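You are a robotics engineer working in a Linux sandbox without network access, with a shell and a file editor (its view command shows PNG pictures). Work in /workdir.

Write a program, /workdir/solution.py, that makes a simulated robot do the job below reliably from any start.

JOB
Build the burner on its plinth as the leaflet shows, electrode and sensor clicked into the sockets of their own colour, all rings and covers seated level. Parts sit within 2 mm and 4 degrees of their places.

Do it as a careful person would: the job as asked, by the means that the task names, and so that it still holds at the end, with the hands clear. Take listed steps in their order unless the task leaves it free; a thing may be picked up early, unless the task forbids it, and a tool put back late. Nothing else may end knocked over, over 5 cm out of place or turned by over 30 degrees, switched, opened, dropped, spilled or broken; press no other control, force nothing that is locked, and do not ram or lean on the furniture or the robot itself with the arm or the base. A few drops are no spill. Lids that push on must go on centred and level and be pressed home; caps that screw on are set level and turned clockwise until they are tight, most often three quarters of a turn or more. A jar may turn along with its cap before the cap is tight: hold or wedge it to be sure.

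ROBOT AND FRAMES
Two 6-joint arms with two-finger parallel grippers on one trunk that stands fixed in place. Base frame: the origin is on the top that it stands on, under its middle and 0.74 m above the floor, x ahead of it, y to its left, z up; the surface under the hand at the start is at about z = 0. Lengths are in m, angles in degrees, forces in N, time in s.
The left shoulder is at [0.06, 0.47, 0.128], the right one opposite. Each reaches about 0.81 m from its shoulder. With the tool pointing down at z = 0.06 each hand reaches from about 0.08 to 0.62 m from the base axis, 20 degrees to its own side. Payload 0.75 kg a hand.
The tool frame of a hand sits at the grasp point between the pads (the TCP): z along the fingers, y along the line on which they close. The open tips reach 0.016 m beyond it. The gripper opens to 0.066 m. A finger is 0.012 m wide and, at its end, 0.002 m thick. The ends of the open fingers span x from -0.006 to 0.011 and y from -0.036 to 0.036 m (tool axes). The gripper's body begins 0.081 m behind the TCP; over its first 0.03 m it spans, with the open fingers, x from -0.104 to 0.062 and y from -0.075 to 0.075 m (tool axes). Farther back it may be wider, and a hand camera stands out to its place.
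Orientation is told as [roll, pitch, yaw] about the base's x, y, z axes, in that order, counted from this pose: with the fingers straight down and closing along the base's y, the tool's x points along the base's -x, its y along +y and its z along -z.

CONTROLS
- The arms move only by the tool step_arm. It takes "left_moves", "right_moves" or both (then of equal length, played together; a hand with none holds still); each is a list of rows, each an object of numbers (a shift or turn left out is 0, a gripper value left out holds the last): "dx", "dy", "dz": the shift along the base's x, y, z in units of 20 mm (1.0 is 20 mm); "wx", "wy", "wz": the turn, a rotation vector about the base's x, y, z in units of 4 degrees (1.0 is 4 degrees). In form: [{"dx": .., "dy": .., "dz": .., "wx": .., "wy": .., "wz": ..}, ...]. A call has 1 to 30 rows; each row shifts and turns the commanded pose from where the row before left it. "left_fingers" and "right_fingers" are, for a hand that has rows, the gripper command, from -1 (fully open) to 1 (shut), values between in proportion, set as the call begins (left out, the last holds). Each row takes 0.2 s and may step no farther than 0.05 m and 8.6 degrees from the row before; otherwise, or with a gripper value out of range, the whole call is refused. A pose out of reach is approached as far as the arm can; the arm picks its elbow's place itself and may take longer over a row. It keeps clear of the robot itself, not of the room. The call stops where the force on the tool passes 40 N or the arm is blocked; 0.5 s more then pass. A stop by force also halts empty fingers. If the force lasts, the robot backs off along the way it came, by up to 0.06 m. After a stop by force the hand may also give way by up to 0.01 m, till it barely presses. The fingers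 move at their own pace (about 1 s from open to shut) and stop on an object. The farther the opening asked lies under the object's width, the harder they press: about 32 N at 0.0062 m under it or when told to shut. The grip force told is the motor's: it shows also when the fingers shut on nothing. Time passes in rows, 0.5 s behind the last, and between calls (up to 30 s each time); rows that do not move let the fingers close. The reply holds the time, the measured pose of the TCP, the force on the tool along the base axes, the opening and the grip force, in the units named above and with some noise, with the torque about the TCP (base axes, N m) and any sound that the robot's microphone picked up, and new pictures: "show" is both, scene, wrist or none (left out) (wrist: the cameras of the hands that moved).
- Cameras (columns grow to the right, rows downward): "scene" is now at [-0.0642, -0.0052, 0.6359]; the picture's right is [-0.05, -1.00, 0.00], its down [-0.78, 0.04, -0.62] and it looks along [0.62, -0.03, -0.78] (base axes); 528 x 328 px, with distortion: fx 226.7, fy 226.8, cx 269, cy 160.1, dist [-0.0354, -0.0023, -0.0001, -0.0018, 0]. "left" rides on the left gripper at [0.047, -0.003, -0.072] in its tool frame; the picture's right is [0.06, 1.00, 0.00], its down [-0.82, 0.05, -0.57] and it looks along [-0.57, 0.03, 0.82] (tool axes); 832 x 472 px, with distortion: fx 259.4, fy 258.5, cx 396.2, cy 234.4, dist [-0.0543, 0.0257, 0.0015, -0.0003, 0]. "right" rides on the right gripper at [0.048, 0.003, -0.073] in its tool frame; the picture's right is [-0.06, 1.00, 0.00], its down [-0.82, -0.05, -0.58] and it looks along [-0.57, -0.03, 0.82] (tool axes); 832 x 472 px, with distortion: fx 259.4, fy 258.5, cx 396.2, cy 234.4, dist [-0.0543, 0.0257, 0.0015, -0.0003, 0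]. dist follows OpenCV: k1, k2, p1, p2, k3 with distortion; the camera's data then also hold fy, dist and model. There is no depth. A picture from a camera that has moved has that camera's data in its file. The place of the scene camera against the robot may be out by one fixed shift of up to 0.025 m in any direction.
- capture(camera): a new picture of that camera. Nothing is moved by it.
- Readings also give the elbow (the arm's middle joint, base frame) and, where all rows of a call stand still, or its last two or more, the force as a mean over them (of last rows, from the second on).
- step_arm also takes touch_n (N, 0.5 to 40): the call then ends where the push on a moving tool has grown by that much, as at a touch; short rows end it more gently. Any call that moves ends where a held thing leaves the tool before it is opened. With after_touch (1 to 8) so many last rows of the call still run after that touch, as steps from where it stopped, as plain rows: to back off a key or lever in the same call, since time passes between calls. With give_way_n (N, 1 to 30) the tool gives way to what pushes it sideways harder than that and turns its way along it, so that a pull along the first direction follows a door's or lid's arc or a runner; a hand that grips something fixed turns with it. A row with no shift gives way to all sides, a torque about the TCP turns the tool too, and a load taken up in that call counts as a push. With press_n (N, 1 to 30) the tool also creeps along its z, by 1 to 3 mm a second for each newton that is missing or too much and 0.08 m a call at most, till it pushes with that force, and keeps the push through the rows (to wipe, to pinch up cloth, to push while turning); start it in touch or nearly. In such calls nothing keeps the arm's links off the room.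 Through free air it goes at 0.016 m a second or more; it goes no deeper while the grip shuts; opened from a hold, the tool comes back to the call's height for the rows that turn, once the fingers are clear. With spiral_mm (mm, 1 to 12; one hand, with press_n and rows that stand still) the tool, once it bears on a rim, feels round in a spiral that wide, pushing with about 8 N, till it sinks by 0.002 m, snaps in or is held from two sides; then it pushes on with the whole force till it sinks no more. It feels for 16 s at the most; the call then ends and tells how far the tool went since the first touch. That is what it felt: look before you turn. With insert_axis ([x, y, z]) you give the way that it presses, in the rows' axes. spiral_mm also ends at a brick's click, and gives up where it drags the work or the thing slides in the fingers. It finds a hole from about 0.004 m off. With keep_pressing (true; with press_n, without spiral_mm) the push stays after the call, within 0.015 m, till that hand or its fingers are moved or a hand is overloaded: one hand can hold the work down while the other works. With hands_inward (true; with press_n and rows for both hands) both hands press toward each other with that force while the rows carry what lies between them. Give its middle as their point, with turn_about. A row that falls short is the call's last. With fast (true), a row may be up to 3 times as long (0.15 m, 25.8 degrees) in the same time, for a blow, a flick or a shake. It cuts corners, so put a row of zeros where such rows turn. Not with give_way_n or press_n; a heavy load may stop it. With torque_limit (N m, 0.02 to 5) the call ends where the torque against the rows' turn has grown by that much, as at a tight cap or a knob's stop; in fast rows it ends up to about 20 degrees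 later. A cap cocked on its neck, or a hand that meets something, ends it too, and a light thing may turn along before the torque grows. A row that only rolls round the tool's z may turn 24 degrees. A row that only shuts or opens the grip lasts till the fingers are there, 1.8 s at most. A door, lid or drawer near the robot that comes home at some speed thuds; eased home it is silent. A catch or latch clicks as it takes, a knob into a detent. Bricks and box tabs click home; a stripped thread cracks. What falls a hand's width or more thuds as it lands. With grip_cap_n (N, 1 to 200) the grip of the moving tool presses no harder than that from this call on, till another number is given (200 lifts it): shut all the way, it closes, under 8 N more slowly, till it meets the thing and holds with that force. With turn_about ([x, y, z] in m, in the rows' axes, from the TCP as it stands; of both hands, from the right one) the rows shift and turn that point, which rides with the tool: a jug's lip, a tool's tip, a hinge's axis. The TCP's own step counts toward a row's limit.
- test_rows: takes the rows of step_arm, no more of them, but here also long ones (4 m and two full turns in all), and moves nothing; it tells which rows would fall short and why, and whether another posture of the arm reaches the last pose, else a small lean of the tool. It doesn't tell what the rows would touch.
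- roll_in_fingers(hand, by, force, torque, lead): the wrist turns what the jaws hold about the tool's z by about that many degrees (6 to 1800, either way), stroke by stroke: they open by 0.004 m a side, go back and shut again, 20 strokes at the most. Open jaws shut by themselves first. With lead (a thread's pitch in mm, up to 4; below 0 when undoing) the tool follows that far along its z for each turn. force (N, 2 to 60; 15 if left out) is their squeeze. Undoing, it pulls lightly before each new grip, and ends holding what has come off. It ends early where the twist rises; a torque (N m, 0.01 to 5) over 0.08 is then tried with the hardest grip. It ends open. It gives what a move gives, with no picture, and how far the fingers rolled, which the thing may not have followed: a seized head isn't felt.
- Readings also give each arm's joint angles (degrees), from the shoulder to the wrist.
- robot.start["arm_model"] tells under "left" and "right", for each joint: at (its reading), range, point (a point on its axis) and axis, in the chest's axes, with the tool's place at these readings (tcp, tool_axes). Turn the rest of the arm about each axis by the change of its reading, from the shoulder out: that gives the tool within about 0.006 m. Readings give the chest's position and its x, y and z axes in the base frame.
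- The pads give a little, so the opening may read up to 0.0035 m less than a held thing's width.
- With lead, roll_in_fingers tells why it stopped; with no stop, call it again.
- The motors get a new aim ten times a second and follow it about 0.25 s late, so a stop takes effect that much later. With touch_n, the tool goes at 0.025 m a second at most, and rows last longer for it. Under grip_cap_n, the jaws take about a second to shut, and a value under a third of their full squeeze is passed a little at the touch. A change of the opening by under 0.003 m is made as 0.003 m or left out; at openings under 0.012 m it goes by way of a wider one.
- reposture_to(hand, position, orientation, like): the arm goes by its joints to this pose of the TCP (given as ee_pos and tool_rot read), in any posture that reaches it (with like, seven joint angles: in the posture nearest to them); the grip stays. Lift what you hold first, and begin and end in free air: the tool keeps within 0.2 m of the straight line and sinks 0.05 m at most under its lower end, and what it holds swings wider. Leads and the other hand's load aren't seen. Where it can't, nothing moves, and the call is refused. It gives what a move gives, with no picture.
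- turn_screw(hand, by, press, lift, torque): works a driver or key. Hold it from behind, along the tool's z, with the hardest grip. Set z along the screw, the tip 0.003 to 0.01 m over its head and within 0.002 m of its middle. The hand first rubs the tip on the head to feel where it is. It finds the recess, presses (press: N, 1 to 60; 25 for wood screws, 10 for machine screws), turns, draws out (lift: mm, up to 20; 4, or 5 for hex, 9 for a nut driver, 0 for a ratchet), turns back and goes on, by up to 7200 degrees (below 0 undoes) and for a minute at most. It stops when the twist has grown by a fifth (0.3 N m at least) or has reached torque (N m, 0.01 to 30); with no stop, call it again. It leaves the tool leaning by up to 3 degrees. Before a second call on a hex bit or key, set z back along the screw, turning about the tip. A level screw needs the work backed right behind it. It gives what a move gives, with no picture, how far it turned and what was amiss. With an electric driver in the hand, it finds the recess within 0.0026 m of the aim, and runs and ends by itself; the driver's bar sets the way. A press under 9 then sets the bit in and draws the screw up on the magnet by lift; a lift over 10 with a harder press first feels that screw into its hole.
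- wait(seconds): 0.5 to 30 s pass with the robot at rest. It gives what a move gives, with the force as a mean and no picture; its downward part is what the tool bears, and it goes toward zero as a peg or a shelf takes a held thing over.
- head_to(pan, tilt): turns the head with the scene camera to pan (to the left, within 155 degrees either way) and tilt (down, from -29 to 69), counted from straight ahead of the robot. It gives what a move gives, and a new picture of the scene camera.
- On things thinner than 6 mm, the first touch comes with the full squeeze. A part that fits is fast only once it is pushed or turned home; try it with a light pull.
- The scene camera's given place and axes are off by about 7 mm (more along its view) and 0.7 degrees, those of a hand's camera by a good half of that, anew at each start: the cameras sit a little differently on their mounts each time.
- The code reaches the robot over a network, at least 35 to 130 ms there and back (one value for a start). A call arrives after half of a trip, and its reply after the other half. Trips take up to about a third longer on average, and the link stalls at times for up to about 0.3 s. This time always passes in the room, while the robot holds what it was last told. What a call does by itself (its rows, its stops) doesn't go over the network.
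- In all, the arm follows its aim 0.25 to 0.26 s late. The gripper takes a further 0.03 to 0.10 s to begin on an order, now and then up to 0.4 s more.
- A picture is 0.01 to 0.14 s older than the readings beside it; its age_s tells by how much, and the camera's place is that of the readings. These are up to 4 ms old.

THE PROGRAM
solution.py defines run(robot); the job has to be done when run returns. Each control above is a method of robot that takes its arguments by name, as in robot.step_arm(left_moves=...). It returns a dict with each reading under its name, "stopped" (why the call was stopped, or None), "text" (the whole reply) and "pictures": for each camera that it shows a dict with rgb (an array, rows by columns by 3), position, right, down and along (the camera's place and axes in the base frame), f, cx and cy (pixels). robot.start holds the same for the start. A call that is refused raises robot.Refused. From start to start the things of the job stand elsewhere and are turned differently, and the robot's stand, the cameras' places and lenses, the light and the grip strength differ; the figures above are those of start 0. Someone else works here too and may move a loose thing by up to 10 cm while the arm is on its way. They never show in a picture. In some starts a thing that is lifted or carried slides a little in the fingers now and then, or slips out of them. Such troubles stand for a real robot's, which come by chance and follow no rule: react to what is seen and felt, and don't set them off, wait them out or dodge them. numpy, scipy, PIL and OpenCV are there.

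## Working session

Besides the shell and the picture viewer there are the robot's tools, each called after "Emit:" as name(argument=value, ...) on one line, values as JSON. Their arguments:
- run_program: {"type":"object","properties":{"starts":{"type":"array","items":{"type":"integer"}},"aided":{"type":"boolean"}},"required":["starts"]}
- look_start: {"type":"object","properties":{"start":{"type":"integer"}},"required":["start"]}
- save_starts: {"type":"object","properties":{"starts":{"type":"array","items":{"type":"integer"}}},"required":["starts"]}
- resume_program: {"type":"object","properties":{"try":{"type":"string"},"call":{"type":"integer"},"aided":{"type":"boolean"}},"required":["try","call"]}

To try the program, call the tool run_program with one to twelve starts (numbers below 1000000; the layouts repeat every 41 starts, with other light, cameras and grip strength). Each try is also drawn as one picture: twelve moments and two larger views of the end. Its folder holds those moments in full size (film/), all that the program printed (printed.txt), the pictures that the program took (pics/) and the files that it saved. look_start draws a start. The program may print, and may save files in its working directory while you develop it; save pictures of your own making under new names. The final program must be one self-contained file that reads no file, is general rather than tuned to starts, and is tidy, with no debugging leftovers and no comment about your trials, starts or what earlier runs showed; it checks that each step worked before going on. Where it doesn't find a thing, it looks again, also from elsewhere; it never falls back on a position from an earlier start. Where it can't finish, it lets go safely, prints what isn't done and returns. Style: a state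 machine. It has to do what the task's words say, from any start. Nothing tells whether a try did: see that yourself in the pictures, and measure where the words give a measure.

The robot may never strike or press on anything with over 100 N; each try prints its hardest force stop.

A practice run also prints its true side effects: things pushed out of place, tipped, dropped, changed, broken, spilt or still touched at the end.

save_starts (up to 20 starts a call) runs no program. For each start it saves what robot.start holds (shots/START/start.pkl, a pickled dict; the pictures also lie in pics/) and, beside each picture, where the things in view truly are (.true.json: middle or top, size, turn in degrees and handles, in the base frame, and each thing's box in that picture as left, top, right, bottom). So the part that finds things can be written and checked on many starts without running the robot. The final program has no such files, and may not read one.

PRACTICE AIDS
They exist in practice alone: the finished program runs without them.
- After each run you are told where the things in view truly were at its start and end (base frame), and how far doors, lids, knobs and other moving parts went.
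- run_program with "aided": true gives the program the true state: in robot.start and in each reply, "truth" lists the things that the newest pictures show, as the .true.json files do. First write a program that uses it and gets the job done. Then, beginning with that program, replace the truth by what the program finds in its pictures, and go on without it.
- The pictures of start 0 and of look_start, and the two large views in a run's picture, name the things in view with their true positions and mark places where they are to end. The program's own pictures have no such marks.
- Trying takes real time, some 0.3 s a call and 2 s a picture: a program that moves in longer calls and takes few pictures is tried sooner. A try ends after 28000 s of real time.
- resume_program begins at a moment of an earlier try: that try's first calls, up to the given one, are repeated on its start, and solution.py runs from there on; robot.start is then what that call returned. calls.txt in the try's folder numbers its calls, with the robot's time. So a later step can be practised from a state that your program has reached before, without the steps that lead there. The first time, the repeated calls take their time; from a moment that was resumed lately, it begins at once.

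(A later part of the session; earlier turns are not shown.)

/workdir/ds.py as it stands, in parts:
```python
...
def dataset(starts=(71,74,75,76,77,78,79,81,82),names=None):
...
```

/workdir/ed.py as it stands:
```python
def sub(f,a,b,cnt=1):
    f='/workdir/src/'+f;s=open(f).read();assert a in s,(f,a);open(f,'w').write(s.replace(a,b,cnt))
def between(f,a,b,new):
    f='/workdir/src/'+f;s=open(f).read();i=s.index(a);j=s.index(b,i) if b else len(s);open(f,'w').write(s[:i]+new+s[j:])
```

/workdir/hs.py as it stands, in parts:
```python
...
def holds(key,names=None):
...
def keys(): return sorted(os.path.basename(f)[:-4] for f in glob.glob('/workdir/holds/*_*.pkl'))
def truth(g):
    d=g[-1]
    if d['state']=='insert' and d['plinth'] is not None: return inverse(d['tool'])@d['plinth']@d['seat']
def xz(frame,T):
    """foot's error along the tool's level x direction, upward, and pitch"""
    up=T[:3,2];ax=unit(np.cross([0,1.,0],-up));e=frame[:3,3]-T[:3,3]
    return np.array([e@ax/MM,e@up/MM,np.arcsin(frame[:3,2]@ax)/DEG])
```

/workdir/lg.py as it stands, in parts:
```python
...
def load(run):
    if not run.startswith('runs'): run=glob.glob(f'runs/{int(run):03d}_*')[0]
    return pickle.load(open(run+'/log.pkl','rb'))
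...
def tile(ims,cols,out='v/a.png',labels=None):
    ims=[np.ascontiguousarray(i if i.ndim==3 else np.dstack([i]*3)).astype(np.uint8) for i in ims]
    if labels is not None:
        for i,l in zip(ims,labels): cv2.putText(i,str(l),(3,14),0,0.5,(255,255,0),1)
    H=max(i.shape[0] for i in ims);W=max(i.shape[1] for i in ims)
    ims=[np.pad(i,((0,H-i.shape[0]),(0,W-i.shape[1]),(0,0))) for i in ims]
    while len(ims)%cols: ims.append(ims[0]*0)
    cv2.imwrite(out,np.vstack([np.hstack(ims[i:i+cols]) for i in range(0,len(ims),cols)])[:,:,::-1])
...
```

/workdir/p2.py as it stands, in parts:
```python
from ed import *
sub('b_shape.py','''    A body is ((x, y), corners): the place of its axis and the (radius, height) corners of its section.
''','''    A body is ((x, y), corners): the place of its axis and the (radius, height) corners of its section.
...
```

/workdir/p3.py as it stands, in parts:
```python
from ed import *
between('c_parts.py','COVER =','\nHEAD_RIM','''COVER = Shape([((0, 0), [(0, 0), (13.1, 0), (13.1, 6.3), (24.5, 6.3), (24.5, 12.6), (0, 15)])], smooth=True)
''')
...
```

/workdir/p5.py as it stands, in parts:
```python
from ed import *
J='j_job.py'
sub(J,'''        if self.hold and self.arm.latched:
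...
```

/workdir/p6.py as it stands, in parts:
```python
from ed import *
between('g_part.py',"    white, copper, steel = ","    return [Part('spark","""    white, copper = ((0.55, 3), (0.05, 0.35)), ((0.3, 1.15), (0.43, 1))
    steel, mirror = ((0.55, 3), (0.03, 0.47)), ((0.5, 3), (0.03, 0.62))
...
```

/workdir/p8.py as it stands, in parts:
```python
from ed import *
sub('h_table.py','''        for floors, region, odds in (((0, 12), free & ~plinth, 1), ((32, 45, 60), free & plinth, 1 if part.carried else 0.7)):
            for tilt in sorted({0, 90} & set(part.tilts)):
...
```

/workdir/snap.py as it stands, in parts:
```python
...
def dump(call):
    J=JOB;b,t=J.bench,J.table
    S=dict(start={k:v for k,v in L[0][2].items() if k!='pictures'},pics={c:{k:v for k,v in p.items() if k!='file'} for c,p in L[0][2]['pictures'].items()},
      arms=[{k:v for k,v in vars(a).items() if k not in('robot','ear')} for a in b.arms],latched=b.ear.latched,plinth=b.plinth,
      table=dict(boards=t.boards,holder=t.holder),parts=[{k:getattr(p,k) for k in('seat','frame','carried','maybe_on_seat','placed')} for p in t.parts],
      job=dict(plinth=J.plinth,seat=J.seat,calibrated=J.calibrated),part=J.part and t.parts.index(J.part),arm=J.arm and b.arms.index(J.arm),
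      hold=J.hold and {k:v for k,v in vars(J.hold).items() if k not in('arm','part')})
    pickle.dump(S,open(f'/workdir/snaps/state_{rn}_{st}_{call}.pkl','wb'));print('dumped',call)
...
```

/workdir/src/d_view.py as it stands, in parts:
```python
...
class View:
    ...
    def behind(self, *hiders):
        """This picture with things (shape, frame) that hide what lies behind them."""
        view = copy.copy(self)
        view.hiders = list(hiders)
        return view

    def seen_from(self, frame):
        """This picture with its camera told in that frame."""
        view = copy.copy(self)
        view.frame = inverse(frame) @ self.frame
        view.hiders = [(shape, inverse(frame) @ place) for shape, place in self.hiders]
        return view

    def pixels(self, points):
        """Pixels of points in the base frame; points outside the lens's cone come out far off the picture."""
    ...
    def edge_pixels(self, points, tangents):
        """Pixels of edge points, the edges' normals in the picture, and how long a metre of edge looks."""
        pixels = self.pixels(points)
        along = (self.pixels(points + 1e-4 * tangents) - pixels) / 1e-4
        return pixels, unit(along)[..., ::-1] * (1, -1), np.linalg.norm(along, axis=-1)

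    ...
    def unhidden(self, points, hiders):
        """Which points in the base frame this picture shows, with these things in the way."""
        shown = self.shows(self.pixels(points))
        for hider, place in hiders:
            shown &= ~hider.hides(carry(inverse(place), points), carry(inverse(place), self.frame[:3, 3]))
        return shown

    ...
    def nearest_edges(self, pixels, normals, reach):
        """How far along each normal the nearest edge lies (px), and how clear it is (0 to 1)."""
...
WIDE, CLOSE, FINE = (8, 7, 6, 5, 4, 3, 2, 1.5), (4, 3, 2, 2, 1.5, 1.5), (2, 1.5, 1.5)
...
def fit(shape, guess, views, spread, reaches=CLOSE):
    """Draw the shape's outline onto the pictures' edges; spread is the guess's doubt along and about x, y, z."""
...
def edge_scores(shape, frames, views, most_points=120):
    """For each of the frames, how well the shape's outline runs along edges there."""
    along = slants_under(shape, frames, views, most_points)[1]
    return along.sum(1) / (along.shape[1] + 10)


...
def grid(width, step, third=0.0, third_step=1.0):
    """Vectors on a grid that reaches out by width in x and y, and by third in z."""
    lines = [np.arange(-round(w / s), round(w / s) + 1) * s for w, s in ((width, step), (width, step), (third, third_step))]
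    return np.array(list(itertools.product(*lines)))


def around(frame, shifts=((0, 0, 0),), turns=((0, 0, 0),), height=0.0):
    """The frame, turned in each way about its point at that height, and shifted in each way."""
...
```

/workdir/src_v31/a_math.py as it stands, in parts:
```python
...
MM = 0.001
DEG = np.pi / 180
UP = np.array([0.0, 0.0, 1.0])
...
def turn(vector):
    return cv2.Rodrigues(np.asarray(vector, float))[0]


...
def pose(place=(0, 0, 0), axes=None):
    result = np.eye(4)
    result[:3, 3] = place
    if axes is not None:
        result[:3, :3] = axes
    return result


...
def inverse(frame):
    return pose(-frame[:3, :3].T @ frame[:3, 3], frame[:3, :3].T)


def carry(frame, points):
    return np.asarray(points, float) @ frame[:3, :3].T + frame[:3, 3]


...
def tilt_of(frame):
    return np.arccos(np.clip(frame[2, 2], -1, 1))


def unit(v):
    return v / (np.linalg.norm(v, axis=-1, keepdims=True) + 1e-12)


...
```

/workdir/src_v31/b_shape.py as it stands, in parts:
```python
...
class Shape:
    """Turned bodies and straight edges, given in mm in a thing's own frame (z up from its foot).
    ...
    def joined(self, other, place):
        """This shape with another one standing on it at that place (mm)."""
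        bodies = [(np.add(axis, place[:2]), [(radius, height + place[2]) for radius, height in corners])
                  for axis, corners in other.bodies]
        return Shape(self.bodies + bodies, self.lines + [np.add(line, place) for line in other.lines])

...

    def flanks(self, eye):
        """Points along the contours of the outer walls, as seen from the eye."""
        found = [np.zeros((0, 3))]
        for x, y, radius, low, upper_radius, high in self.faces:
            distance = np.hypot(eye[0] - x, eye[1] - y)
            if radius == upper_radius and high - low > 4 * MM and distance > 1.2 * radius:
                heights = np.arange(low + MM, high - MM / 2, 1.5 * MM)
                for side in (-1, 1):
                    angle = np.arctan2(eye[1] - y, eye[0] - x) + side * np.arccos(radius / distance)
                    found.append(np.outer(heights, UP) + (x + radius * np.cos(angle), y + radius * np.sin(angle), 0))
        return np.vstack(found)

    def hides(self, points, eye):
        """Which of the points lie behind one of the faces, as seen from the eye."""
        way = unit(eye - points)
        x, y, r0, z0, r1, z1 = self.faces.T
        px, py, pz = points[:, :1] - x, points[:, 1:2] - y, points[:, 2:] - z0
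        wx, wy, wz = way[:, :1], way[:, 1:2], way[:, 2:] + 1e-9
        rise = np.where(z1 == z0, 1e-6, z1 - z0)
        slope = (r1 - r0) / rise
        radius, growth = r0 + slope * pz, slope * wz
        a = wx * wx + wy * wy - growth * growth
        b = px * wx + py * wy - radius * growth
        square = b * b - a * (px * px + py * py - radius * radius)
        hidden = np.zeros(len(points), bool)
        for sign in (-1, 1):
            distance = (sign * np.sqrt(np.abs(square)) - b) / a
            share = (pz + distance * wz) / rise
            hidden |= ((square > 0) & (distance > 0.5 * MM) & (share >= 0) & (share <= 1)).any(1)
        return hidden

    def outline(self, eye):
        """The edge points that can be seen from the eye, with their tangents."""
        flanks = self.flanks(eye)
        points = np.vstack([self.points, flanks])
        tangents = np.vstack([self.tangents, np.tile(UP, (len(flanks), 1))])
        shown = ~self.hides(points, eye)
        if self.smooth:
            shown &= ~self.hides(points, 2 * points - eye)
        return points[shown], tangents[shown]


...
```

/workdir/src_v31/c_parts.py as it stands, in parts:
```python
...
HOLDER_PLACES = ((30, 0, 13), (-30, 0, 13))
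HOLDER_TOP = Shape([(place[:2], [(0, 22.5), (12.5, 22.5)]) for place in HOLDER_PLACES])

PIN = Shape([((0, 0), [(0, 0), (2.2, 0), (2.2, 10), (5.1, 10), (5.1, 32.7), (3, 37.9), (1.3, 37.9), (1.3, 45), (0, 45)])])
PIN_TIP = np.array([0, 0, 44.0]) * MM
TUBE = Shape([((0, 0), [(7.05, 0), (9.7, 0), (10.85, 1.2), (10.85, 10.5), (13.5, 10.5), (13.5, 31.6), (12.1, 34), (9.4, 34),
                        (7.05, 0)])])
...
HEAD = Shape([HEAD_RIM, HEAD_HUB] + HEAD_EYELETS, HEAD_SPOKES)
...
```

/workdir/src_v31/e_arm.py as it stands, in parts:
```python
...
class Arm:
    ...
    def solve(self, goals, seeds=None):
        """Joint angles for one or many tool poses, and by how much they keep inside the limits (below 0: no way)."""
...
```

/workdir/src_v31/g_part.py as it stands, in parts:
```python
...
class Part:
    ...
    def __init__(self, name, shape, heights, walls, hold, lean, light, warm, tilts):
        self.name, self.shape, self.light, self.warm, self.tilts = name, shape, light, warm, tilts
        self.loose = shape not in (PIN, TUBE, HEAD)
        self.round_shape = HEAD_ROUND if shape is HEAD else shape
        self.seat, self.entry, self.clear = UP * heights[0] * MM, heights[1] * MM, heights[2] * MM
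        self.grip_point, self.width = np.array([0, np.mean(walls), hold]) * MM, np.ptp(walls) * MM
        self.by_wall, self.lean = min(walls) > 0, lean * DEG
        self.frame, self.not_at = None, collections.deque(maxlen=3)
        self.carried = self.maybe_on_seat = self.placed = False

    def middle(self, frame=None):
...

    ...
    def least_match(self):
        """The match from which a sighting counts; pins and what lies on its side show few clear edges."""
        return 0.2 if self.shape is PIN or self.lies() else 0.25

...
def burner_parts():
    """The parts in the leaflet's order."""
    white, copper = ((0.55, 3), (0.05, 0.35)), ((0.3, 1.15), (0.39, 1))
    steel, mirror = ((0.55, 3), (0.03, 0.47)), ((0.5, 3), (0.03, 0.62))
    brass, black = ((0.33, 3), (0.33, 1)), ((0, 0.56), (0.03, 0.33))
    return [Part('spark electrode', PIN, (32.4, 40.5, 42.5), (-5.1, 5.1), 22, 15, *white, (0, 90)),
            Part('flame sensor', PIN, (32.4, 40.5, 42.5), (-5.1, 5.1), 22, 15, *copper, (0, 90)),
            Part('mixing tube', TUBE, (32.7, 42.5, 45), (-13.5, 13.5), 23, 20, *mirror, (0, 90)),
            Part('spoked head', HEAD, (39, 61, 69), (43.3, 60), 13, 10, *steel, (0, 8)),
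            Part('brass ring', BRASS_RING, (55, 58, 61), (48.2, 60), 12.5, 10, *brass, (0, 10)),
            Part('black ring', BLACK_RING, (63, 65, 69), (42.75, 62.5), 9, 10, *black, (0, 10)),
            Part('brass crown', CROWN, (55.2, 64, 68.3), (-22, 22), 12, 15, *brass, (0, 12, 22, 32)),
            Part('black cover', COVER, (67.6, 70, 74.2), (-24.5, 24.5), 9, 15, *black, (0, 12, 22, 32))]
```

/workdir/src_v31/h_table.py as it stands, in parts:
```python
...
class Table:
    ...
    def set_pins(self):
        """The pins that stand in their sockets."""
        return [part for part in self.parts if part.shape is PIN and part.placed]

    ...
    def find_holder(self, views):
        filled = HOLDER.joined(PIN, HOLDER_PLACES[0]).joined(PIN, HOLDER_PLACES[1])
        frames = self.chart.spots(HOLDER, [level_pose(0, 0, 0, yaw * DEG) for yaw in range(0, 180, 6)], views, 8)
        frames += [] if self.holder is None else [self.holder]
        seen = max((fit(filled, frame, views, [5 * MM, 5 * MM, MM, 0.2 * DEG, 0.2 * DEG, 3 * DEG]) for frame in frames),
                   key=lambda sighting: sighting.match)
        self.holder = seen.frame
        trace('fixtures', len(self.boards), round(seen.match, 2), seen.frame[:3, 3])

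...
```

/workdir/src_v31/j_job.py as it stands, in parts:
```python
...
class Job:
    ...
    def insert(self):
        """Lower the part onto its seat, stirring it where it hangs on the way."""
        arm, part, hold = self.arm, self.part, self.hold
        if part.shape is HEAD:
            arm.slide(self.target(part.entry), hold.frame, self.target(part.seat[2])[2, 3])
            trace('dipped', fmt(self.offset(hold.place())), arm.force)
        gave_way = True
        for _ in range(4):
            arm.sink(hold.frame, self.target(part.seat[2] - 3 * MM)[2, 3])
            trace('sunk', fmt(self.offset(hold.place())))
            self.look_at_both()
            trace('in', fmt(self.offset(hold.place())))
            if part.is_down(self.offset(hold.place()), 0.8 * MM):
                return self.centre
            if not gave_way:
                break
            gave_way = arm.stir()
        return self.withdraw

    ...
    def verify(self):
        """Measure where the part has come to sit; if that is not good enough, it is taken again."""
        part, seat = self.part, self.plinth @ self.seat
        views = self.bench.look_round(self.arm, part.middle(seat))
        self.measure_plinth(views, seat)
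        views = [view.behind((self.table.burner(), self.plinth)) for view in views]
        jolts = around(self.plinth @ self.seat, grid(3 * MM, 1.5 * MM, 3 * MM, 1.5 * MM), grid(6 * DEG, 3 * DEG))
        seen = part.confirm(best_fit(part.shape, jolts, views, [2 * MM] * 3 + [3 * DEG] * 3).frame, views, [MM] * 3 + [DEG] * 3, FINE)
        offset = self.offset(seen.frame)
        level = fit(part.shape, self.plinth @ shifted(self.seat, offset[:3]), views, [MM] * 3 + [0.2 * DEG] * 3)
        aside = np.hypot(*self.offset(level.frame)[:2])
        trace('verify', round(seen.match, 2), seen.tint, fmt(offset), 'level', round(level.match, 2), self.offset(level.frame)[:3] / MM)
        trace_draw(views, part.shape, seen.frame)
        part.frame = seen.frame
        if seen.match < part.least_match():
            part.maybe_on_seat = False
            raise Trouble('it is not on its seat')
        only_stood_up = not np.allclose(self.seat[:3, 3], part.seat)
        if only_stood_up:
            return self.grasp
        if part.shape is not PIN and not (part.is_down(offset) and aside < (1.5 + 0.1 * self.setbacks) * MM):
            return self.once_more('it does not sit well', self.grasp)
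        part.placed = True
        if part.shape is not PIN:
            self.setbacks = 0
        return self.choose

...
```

View /workdir/v/a.png

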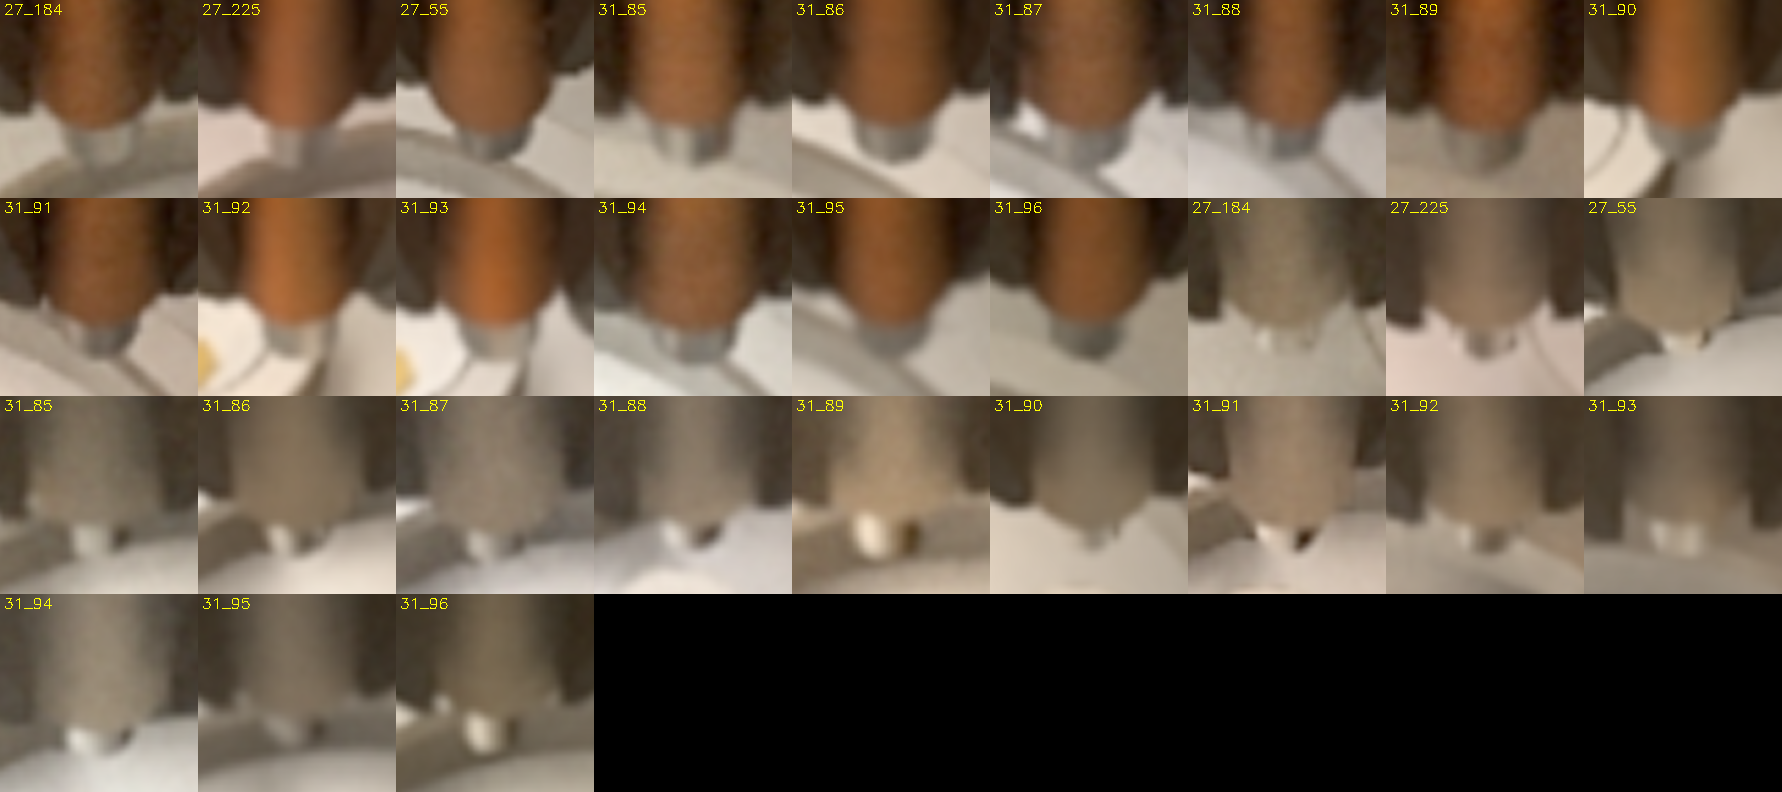

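```bash
cd /workdir; cat > e1.py <<'E'
from ed import *
between('b_shape.py','    def flanks(','    def hides(','''    def flanks(self, eye):
        """Points along the contours of the outer walls, as seen from the eye, and their tangents."""
        points, tangents = [np.zeros((0, 3))], [np.zeros((0, 3))]
        for x, y, r0, z0, r1, z1 in self.faces[self.faces[:, 5] - self.faces[:, 3] > 4 * MM]:
            cosine = (r0 + (r1 - r0) * (eye[2] - z0) / (z1 - z0)) / (np.hypot(eye[0] - x, eye[1] - y) + 1e-9)
            for side in (-1, 1) if abs(cosine) < 0.83 else ():
                angle = np.arctan2(eye[1] - y, eye[0] - x) + side * np.arccos(cosine)
                low, high = np.array([(x + r * np.cos(angle), y + r * np.sin(angle), z) for r, z in ((r0, z0), (r1, z1))])
                shares = np.arange(MM, z1 - z0 - MM / 2, 1.5 * MM) / (z1 - z0)
                points.append(low + np.outer(shares, high - low))
                tangents.append(np.tile(unit(high - low), (len(shares), 1)))
        return np.vstack(points), np.vstack(tangents)

''')
sub('b_shape.py','''        flanks = self.flanks(eye)
        points = np.vstack([self.points, flanks])
        tangents = np.vstack([self.tangents, np.tile(UP, (len(flanks), 1))])
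''','''        points, tangents = map(np.vstack, zip((self.points, self.tangents), self.flanks(eye)))
''')
E
python3 e1.py; cat > t65.py <<'E'
from ds import *
def true_frame(d,shape):
    best=None
    for yaw in np.arange(0,360,360 if d['T']['tilt']==0 else 4)*DEG:
        ax=turn(np.array([np.cos(yaw),np.sin(yaw),0])*d['T']['tilt']*DEG);f=pose(d['p']-ax[:,2]*.0225,ax)
        F=around(f,grid(6*MM,MM,2*MM,MM));s=edge_scores(shape,F,d['C'],60)
        if best is None or s.max()>best[0]: best=(s.max(),F[s.argmax()])
    return fit(shape,best[1],d['C'],[2*MM]*3+[2*DEG]*3)
R={}
for d in dataset():
    s=true_frame(d,d['part'].shape);R[d['st'],d['name']]=s.frame
    print(d['st'],d['name'],round(s.match,2),np.round((d['part'].middle(s.frame)-d['p'])/MM,1),d['T']['tilt'],round(tilt_of(s.frame)/DEG),flush=True)
pickle.dump(R,open('drops_true.pkl','wb'))
E
time python3 t65.py
```

```text
71 spark electrode 0.6 [ 4.   1.2 -1.1] 0 0
71 flame sensor 0.52 [ 5.4  0.8 -1.4] 0 1
71 mixing tube 0.34 [ 2.9  0.7 -1.3] 44 44
74 spark electrode 0.53 [-0.3 -3.3 -0.7] 0 0
74 flame sensor 0.35 [-0.2 -3.7 -0.1] 90 89
74 mixing tube 0.51 [ 1.9 -2.9 -0.8] 180 180
75 spark electrode 0.49 [ 0.4 -0.  -0.9] 0 1
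75 flame sensor 0.43 [ 0.8 -0.6 -1.2] 0 0
75 mixing tube 0.41 [-0.1 -1.9 -0.4] 90 91
76 spark electrode 0.48 [ 0.4  0.2 -2.6] 0 0
76 flame sensor 0.51 [ 0.8  0.7 -2.4] 0 1
76 mixing tube 0.56 [-0.5  1.  -0.5] 90 90
77 spark electrode 0.45 [ 5.5 -0.3 -0.2] 116 116
77 flame sensor 0.49 [ 5.3  0.2 -1.3] 0 0
77 mixing tube 0.38 [ 6.2 -0.2  0.3] 90 90
78 spark electrode 0.51 [ 1.2 -0.9 -0.5] 52 51
78 flame sensor 0.36 [ 1.4 -1.1 -1.2] 90 91
78 mixing tube 0.41 [ 2.6 -0.9 -0.4] 90 91
79 spark electrode 0.44 [ 0.7  1.7 -0.3] 90 91
79 flame sensor 0.44 [-0.5  1.6 -1. ] 62 61
79 mixing tube 0.49 [-1.1  1.3  0.1] 61 60
81 spark electrode 0.36 [ 3.1  1.  -1.4] 0 1
81 flame sensor 0.39 [ 3.3 -0.6 -0.6] 90 91
81 mixing tube 0.42 [ 1.7 -0.3 -0.5] 90 90
82 spark electrode 0.41 [ 1.9  6.5 -0.6] 90 91
82 flame sensor 0.43 [ 2.8  7.  -0.5] 111 112
82 mixing tube 0.51 [-2.3  3.4 -0.2] 90 91
real	4m27.860s
user	2m46.669s
sys	0m1.365s
```

```bash
cd /workdir; cat > t66.py <<'E'
from ds import *
from hs import holds,keys
R=pickle.load(open('drops_true.pkl','rb'))
def make(p):
    rp,rf,hf,zs,rb,zc,rc,zt,rt,h=p
    return Shape([((0,0),[(0,0),(rf,0),(rp,hf),(rp,zs),(rb,zs),(rb,zc),(rc,zt),(rt,zt),(rt,h),(0,h)])])
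name=sys.argv[1]
D=[(R[d['st'],d['name']],[v.behind((HOLDER_TOP,d['table'].holder)) for v in d['C']]) for d in dataset(names=[name])]
p=np.array([2.4,1.5,1.,10,5.1,32.7,3,37.9,1.3,45]) if name=='spark' else np.array([3.3,2.3,1.,10,5.1,32.7,3,37.9,1.3,45])
def pts(p,eye):
    s=make(p);s2=make(p);P,T=[],[]
    C=s.bodies[0][1][1:-1];ang=np.linspace(0,2*np.pi,20,endpoint=False);o=np.c_[np.cos(ang),np.sin(ang),0*ang]
    for r,z in C: P.append((o*r+(0,0,z))*MM);T.append(np.cross(UP,o))
    for (r0,z0),(r1,z1),n in ((C[1],C[2],5),(C[3],C[4],14),(C[4],C[5],3),(C[6],C[7],4)):
        c=np.clip((r0+(r1-r0)*(eye[2]/MM-z0)/(z1-z0))/(np.hypot(*eye[:2])/MM),-1,1)
        for sd in(1,-1):
            a=np.arctan2(eye[1],eye[0])+sd*np.arccos(c);lo,hi=[np.array([r*np.cos(a),r*np.sin(a),z])*MM for r,z in((r0,z0),(r1,z1))]
            P.append(lo+np.outer((np.arange(n)+.5)/n,hi-lo));T.append(np.tile(unit(hi-lo),(n,1)))
    return np.vstack(P),np.vstack(T)
for it in range(4):
    s=make(p);A=np.zeros((10,10));b=np.zeros(10);ms=[]
    for i,(f,V) in enumerate(D):
        seen=fit(s,f,V,[2*MM]*3+[2*DEG]*3,FINE);f=seen.frame;D[i]=(f,V);ms.append(seen.match);J,O,W=[],[],[]
        for v in V:
            eye=carry(inverse(f),v.frame[:3,3]);P,T=pts(p,eye);ok=~s.hides(P,eye)&v.unhidden(carry(f,P),v.hiders)
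            Q=carry(f,P[ok]);px,nm,_=v.edge_pixels(Q,T[ok]@f[:3,:3].T);o,w=v.nearest_edges(px,nm,1.5)
            j=np.stack([((v.pixels(carry(f,pts(p+.01*e,eye)[0][ok]))-px)*nm).sum(1)/.01 for e in np.eye(10)],1)
            sh=np.stack([((v.pixels(Q+1e-5*a)-px)*nm).sum(1)/1e-2 for a in np.eye(3)],1)
            J.append(np.c_[j,sh,np.cross(Q-f[:3,3],sh)*50]);O.append(o);W.append(w/(1+(o/.6)**2))
        J,O,W=np.vstack(J),np.concatenate(O),np.concatenate(W);H=(J*W[:,None]).T@J+1e-3*np.eye(16);g=J.T@(W*O)
        K=H[:10,10:]@np.linalg.inv(H[10:,10:]);A+=H[:10,:10]-K@H[10:,:10];b+=g[:10]-K@g[10:]
    A+=np.diag([1,1,3,1,1,1,1,1,1,1e5]);p=p+1.4*np.linalg.solve(A,b)
    print(name,round(np.mean(ms),3),np.round(p,2),flush=True)
print(np.round(np.diag(np.linalg.inv(A))**.5,2))
E
python3 t66.py spark; python3 t66.py flame;  cat holds/log.txt | grep -c '^[0-9]'
```

```text
spark 0.487 [ 2.32  1.39  1.13 10.07  5.   32.5   3.03 37.66  1.17 45.  ]
spark 0.5 [ 2.26  1.34  1.17 10.08  4.98 32.33  3.04 37.43  1.06 45.  ]
spark 0.504 [ 2.23  1.31  1.15 10.07  4.98 32.18  3.04 37.28  0.97 45.  ]
spark 0.508 [ 2.2   1.29  1.1  10.04  4.98 32.05  3.05 37.18  0.92 45.  ]
[0.05 0.1  0.09 0.06 0.02 0.1  0.03 0.06 0.02 0.  ]
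flame 0.437 [ 3.09  2.1   0.81 10.02  4.92 32.6   2.92 37.69  1.14 45.  ]
flame 0.473 [ 3.01  2.05  0.67 10.02  4.88 32.52  2.9  37.46  0.99 45.  ]
flame 0.483 [ 2.96  2.01  0.57 10.01  4.87 32.46  2.9  37.25  0.88 45.  ]
flame 0.49 [ 2.93  2.01  0.5   9.99  4.87 32.39  2.9  37.11  0.81 45.  ]
[0.04 0.1  0.07 0.06 0.02 0.09 0.03 0.05 0.02 0.  ]
16
```

```bash
cd /workdir; grep -n "PIN\b" src/*.py | cut -c1-150; cat > e1.py <<'E'
from ed import *
between('c_parts.py','PIN = Shape(','PIN_TIP','''PIN_BODY = [(5, 10), (5, 32), (3, 37), (1, 37), (1, 45), (0, 45)]
ELECTRODE, SENSOR = PINS = [Shape([((0, 0), [(0, 0), (peg - 1, 0), (peg, 1), (peg, 10)] + PIN_BODY)]) for peg in (2.25, 3)]
''')
sub('g_part.py','shape not in (PIN, TUBE, HEAD)','shape not in (*PINS, TUBE, HEAD)')
sub('g_part.py','self.shape is PIN or','self.shape in PINS or')
sub('g_part.py',"'spark electrode', PIN,","'spark electrode', ELECTRODE,")
sub('g_part.py',"'flame sensor', PIN,","'flame sensor', SENSOR,")
sub('h_table.py','part.shape is PIN','part.shape in PINS',9)
sub('h_table.py','joined(PIN, HOLDER_PLACES[0]).joined(PIN,','joined(ELECTRODE, HOLDER_PLACES[0]).joined(SENSOR,')
sub('j_job.py','part.shape is not PIN','part.shape not in PINS',9)
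E
python3 e1.py; grep -n "PIN\b" src/*.py; cat > t67.py <<'E'
from hs import *
OLD=Shape([((0, 0), [(0, 0), (2.2, 0), (2.2, 10), (5.1, 10), (5.1, 32.7), (3, 37.9), (1.3, 37.9), (1.3, 45), (0, 45)])])
sp=np.array((0.6, 0.3, 0.6, 0.7, 2, 0.7)) * np.repeat((MM, DEG), 3)
E={}
for k in keys():
    for part,g in holds(k,['spark','flame']):
        T=truth(g)
        if T is None or any(d['state']=='withdraw' for d in g): continue
        V=[d['view'].seen_from(d['tool']) for d in g if d['state'] in('lift','bring','align')]
        line=f'{k} {part.name[:5]} start {np.round(xz(g[0]["gripped"],T),1)}'
        for nm,sh in (('old',OLD),('new',part.shape)):
            s=fit(sh,g[0]['gripped'],V,sp/2,WIDE[3:]);e=xz(s.frame,T);line+=f' | {s.match:.2f} {np.round(e,1)}';E.setdefault((part.name,nm),[]).append(np.r_[s.match,e])
        print(line)
for k,e in E.items(): print(k,np.median(e,0),1.48*np.median(np.abs(e-np.median(e,0)),0))
E
python3 t67.py
```

```text
src/c_parts.py:20:PIN = Shape([((0, 0), [(0, 0), (2.2, 0), (2.2, 10), (5.1, 10), (5.1, 32.7), (3, 37.9), (1.3, 37.9), (1.3, 45), (0, 45)])])
src/g_part.py:17:        self.loose = shape not in (PIN, TUBE, HEAD)
src/g_part.py:33:        return 0.2 if self.shape is PIN or self.lies() else 0.25
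src/g_part.py:116:    return [Part('spark electrode', PIN, (32.4, 40.5, 42.5), (-5.1, 5.1), 22, 15, *white, (0, 90)),
src/g_part.py:117:            Part('flame sensor', PIN, (32.4, 40.5, 42.5), (-5.1, 5.1), 22, 15, *copper, (0, 90)),
src/h_table.py:28:        return [part for part in self.parts if part.shape is PIN and part.placed]
src/h_table.py:72:        filled = HOLDER.joined(PIN, HOLDER_PLACES[0]).joined(PIN, HOLDER_PLACES[1])
src/h_table.py:126:        if part.shape is PIN:
src/j_job.py:344:        if part.shape is not PIN and not (part.is_down(offset) and aside < (1.5 + 0.1 * self.setbacks) * MM):
src/j_job.py:347:        if part.shape is not PIN:
31_85 spark start [0.2 0.9 0.2] | 0.43 [-0.2  1.   0.1] | 0.43 [ 0.1  1.1 -1.2]
31_85 flame start [-1.5 -0.8  2.2] | 0.37 [-1.8 -0.4 -1. ] | 0.26 [-2.  -0.5  0.7]
31_86 flame start [-1.  -1.7  1.8] | 0.42 [-1.4 -1.3  0.2] | 0.44 [-1.3 -1.2 -1.1]
31_87 spark start [-1.3 -1.6  1. ] | 0.41 [-2.1 -1.  -0. ] | 0.39 [-1.9 -1.1 -1.4]
31_87 flame start [-2.6  0.   2.4] | 0.45 [-3.   0.4  1.1] | 0.41 [-3.   0.5 -0.1]
31_88 spark start [ 0.2 -0.3  0.3] | 0.48 [-0.4 -0.   0. ] | 0.46 [-0.1 -0.  -1.3]
31_88 flame start [-0.7 -1.1  1.8] | 0.47 [-0.8 -1.   0.1] | 0.44 [-0.9 -0.8 -0.5]
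31_89 spark start [0.  0.6 0.3] | 0.37 [-0.5  0.8  0.2] | 0.34 [-0.2  0.9 -1.3]
31_89 flame start [-0.7 -0.4  1.2] | 0.41 [-0.3 -0.5 -0.5] | 0.43 [-0.3 -0.4 -1.3]
31_90 spark start [ 0.1  0.4 -0.2] | 0.50 [-0.2  0.6  0. ] | 0.49 [ 0.1  0.5 -1.2]
31_90 flame start [-1.1 -0.8  1.3] | 0.48 [-1.2 -0.6  0.4] | 0.50 [-1.3 -0.5 -0.1]
31_91 spark start [-0.4 -0.7  0.7] | 0.50 [-0.5 -0.6  0.1] | 0.44 [-0.2 -0.6 -1.4]
31_91 flame start [-2.4 -1.   2.5] | 0.40 [-1.8 -1.2  1.3] | 0.33 [-1.8 -1.1  0.5]
31_92 spark start [-0.3 -0.9  0.1] | 0.47 [-1.3 -0.4 -0.4] | 0.52 [-1.  -0.4 -1.9]
31_92 flame start [-1.7 -0.2  1.8] | 0.50 [-1.7 -0.2  0.6] | 0.50 [-1.6 -0.  -0.2]
31_93 spark start [-0.3 -0.7  1.5] | 0.44 [-1.2 -0.2  0.6] | 0.45 [-1.  -0.2 -0.8]
31_93 flame start [-1.3  1.2  1.9] | 0.46 [-1.2  1.1  0.6] | 0.49 [-1.2  1.3 -0.1]
31_94 spark start [-2.1 -1.6  1.3] | 0.49 [-2.2 -1.3  0.1] | 0.43 [-1.9 -1.4 -1.5]
31_94 flame start [-0.9 -1.5  1.5] | 0.48 [-1.1 -1.2 -0.4] | 0.47 [-1.1 -1.1 -1.3]
31_95 spark start [-0.1  0.7  0.5] | 0.40 [-0.4  0.7  1.1] | 0.37 [-0.2  0.8  0. ]
31_95 flame start [-1.4 -0.5  1.8] | 0.33 [-1.6 -0.3  0.7] | 0.36 [-1.5 -0.3 -0.3]
31_96 spark start [ 0.3 -0.1  1. ] | 0.41 [-0.4  0.3  0.6] | 0.39 [-0.1  0.3 -1. ]
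31_96 flame start [-1.9 -1.6  1.7] | 0.49 [-2.  -1.4  0. ] | 0.45 [-2.  -1.3 -1.1]
('spark electrode', 'old') [ 0.44 -0.46 -0.03  0.11] [0.06 0.39 0.88 0.19]
('spark electrode', 'new') [ 0.43 -0.19 -0.02 -1.29] [0.06 0.4  0.93 0.17]
('flame sensor', 'old') [ 0.46 -1.46 -0.57  0.3 ] [0.05 0.5  0.77 0.51]
('flame sensor', 'new') [ 0.44 -1.43 -0.5  -0.24] [0.06 0.56 0.79 0.76]
```

```bash
cd /workdir && wc -l src/*.py && diff -r src src_v31 | head -150; cat holds/log.txt | tail -5; ps aux | grep python | head
```

```text
   94 src/a_math.py
   93 src/b_shape.py
   61 src/c_parts.py
  291 src/d_view.py
  339 src/e_arm.py
  173 src/f_bench.py
  123 src/g_part.py
  165 src/h_table.py
   99 src/i_plan.py
  406 src/j_job.py
 1844 total
diff -r src/b_shape.py src_v31/b_shape.py
51,61c51,60
<         """Points along the contours of the outer walls, as seen from the eye, and their tangents."""
<         points, tangents = [np.zeros((0, 3))], [np.zeros((0, 3))]
<         for x, y, r0, z0, r1, z1 in self.faces[self.faces[:, 5] - self.faces[:, 3] > 4 * MM]:
<             cosine = (r0 + (r1 - r0) * (eye[2] - z0) / (z1 - z0)) / (np.hypot(eye[0] - x, eye[1] - y) + 1e-9)
<             for side in (-1, 1) if abs(cosine) < 0.83 else ():
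<                 angle = np.arctan2(eye[1] - y, eye[0] - x) + side * np.arccos(cosine)
<                 low, high = np.array([(x + r * np.cos(angle), y + r * np.sin(angle), z) for r, z in ((r0, z0), (r1, z1))])
<                 shares = np.arange(MM, z1 - z0 - MM / 2, 1.5 * MM) / (z1 - z0)
<                 points.append(low + np.outer(shares, high - low))
<                 tangents.append(np.tile(unit(high - low), (len(shares), 1)))
<         return np.vstack(points), np.vstack(tangents)
---
>         """Points along the contours of the outer walls, as seen from the eye."""
>         found = [np.zeros((0, 3))]
>         for x, y, radius, low, upper_radius, high in self.faces:
>             distance = np.hypot(eye[0] - x, eye[1] - y)
>             if radius == upper_radius and high - low > 4 * MM and distance > 1.2 * radius:
>                 heights = np.arange(low + MM, high - MM / 2, 1.5 * MM)
>                 for side in (-1, 1):
>                     angle = np.arctan2(eye[1] - y, eye[0] - x) + side * np.arccos(radius / distance)
>                     found.append(np.outer(heights, UP) + (x + radius * np.cos(angle), y + radius * np.sin(angle), 0))
>         return np.vstack(found)
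84c83,85
<         points, tangents = map(np.vstack, zip((self.points, self.tangents), self.flanks(eye)))
---
>         flanks = self.flanks(eye)
>         points = np.vstack([self.points, flanks])
>         tangents = np.vstack([self.tangents, np.tile(UP, (len(flanks), 1))])
diff -r src/c_parts.py src_v31/c_parts.py
20,21c20
< PIN_BODY = [(5, 10), (5, 32), (3, 37), (1, 37), (1, 45), (0, 45)]
< ELECTRODE, SENSOR = PINS = [Shape([((0, 0), [(0, 0), (peg - 1, 0), (peg, 1), (peg, 10)] + PIN_BODY)]) for peg in (2.25, 3)]
---
> PIN = Shape([((0, 0), [(0, 0), (2.2, 0), (2.2, 10), (5.1, 10), (5.1, 32.7), (3, 37.9), (1.3, 37.9), (1.3, 45), (0, 45)])])
diff -r src/d_view.py src_v31/d_view.py
247,260d246
<     def changes(self, views, earlier, heights, keep, region):
<         """The places at these heights where the pictures differ most from earlier ones from the same stations."""
<         total, cover = 0 * heights, 0.5
<         for view, old in itertools.product(views, earlier):
<             if np.abs(view.frame - old.frame)[:3, 3].max() < 0.015:
<                 (now, shown), (then, shown_then) = self.laid(view, heights), self.laid(old, heights)
<                 now, then = np.log(now / view.brightness + 0.1), np.log(then / old.brightness + 0.1)
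<                 beyond = np.maximum(now - cv2.dilate(then, None), cv2.erode(then, None) - now).clip(0)
<                 shown = cv2.erode(np.uint8(shown & shown_then), np.ones((5, 5)))
<                 total, cover = total + shown * np.linalg.norm(beyond, axis=2).clip(0, 0.25), cover + shown
<         scores = cv2.GaussianBlur(total / cover, (0, 0), 4)
<         return [np.append(self.places[row, column], heights[row, column])
<                 for row, column in self.peaks(scores, keep, region & (scores > 0.04))]
< 
diff -r src/g_part.py src_v31/g_part.py
17c17
<         self.loose = shape not in (*PINS, TUBE, HEAD)
---
>         self.loose = shape not in (PIN, TUBE, HEAD)
33c33
<         return 0.2 if self.shape in PINS or self.lies() else 0.25
---
>         return 0.2 if self.shape is PIN or self.lies() else 0.25
116,117c116,117
<     return [Part('spark electrode', ELECTRODE, (32.4, 40.5, 42.5), (-5.1, 5.1), 22, 15, *white, (0, 90)),
<             Part('flame sensor', SENSOR, (32.4, 40.5, 42.5), (-5.1, 5.1), 22, 15, *copper, (0, 90)),
---
>     return [Part('spark electrode', PIN, (32.4, 40.5, 42.5), (-5.1, 5.1), 22, 15, *white, (0, 90)),
>             Part('flame sensor', PIN, (32.4, 40.5, 42.5), (-5.1, 5.1), 22, 15, *copper, (0, 90)),
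diff -r src/h_table.py src_v31/h_table.py
28c28
<         return [part for part in self.parts if part.shape in PINS and part.placed]
---
>         return [part for part in self.parts if part.shape is PIN and part.placed]
72c72
<         filled = HOLDER.joined(ELECTRODE, HOLDER_PLACES[0]).joined(SENSOR, HOLDER_PLACES[1])
---
>         filled = HOLDER.joined(PIN, HOLDER_PLACES[0]).joined(PIN, HOLDER_PLACES[1])
126c126
<         if part.shape in PINS:
---
>         if part.shape is PIN:
diff -r src/j_job.py src_v31/j_job.py
344c344
<         if part.shape not in PINS and not (part.is_down(offset) and aside < (1.5 + 0.1 * self.setbacks) * MM):
---
>         if part.shape is not PIN and not (part.is_down(offset) and aside < (1.5 + 0.1 * self.setbacks) * MM):
347c347
<         if part.shape not in PINS:
---
>         if part.shape is not PIN:
setting up: the arm was stopped on its way
The burner is built.
27 58 39 598
The burner is built.
27 62 42 523
agent    12536  0.0  0.1   5260  4120 ?        S    04:06   0:00 sh -c cat holds/todo.txt | xargs -P 2 -L 1 python3 dumph.py
agent    12539  0.0  0.0   3528  2380 ?        S    04:06   0:00 xargs -P 2 -L 1 python3 dumph.py
agent    13299  0.0  0.0   4320  2632 ?        S    04:47   0:00 grep python
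```

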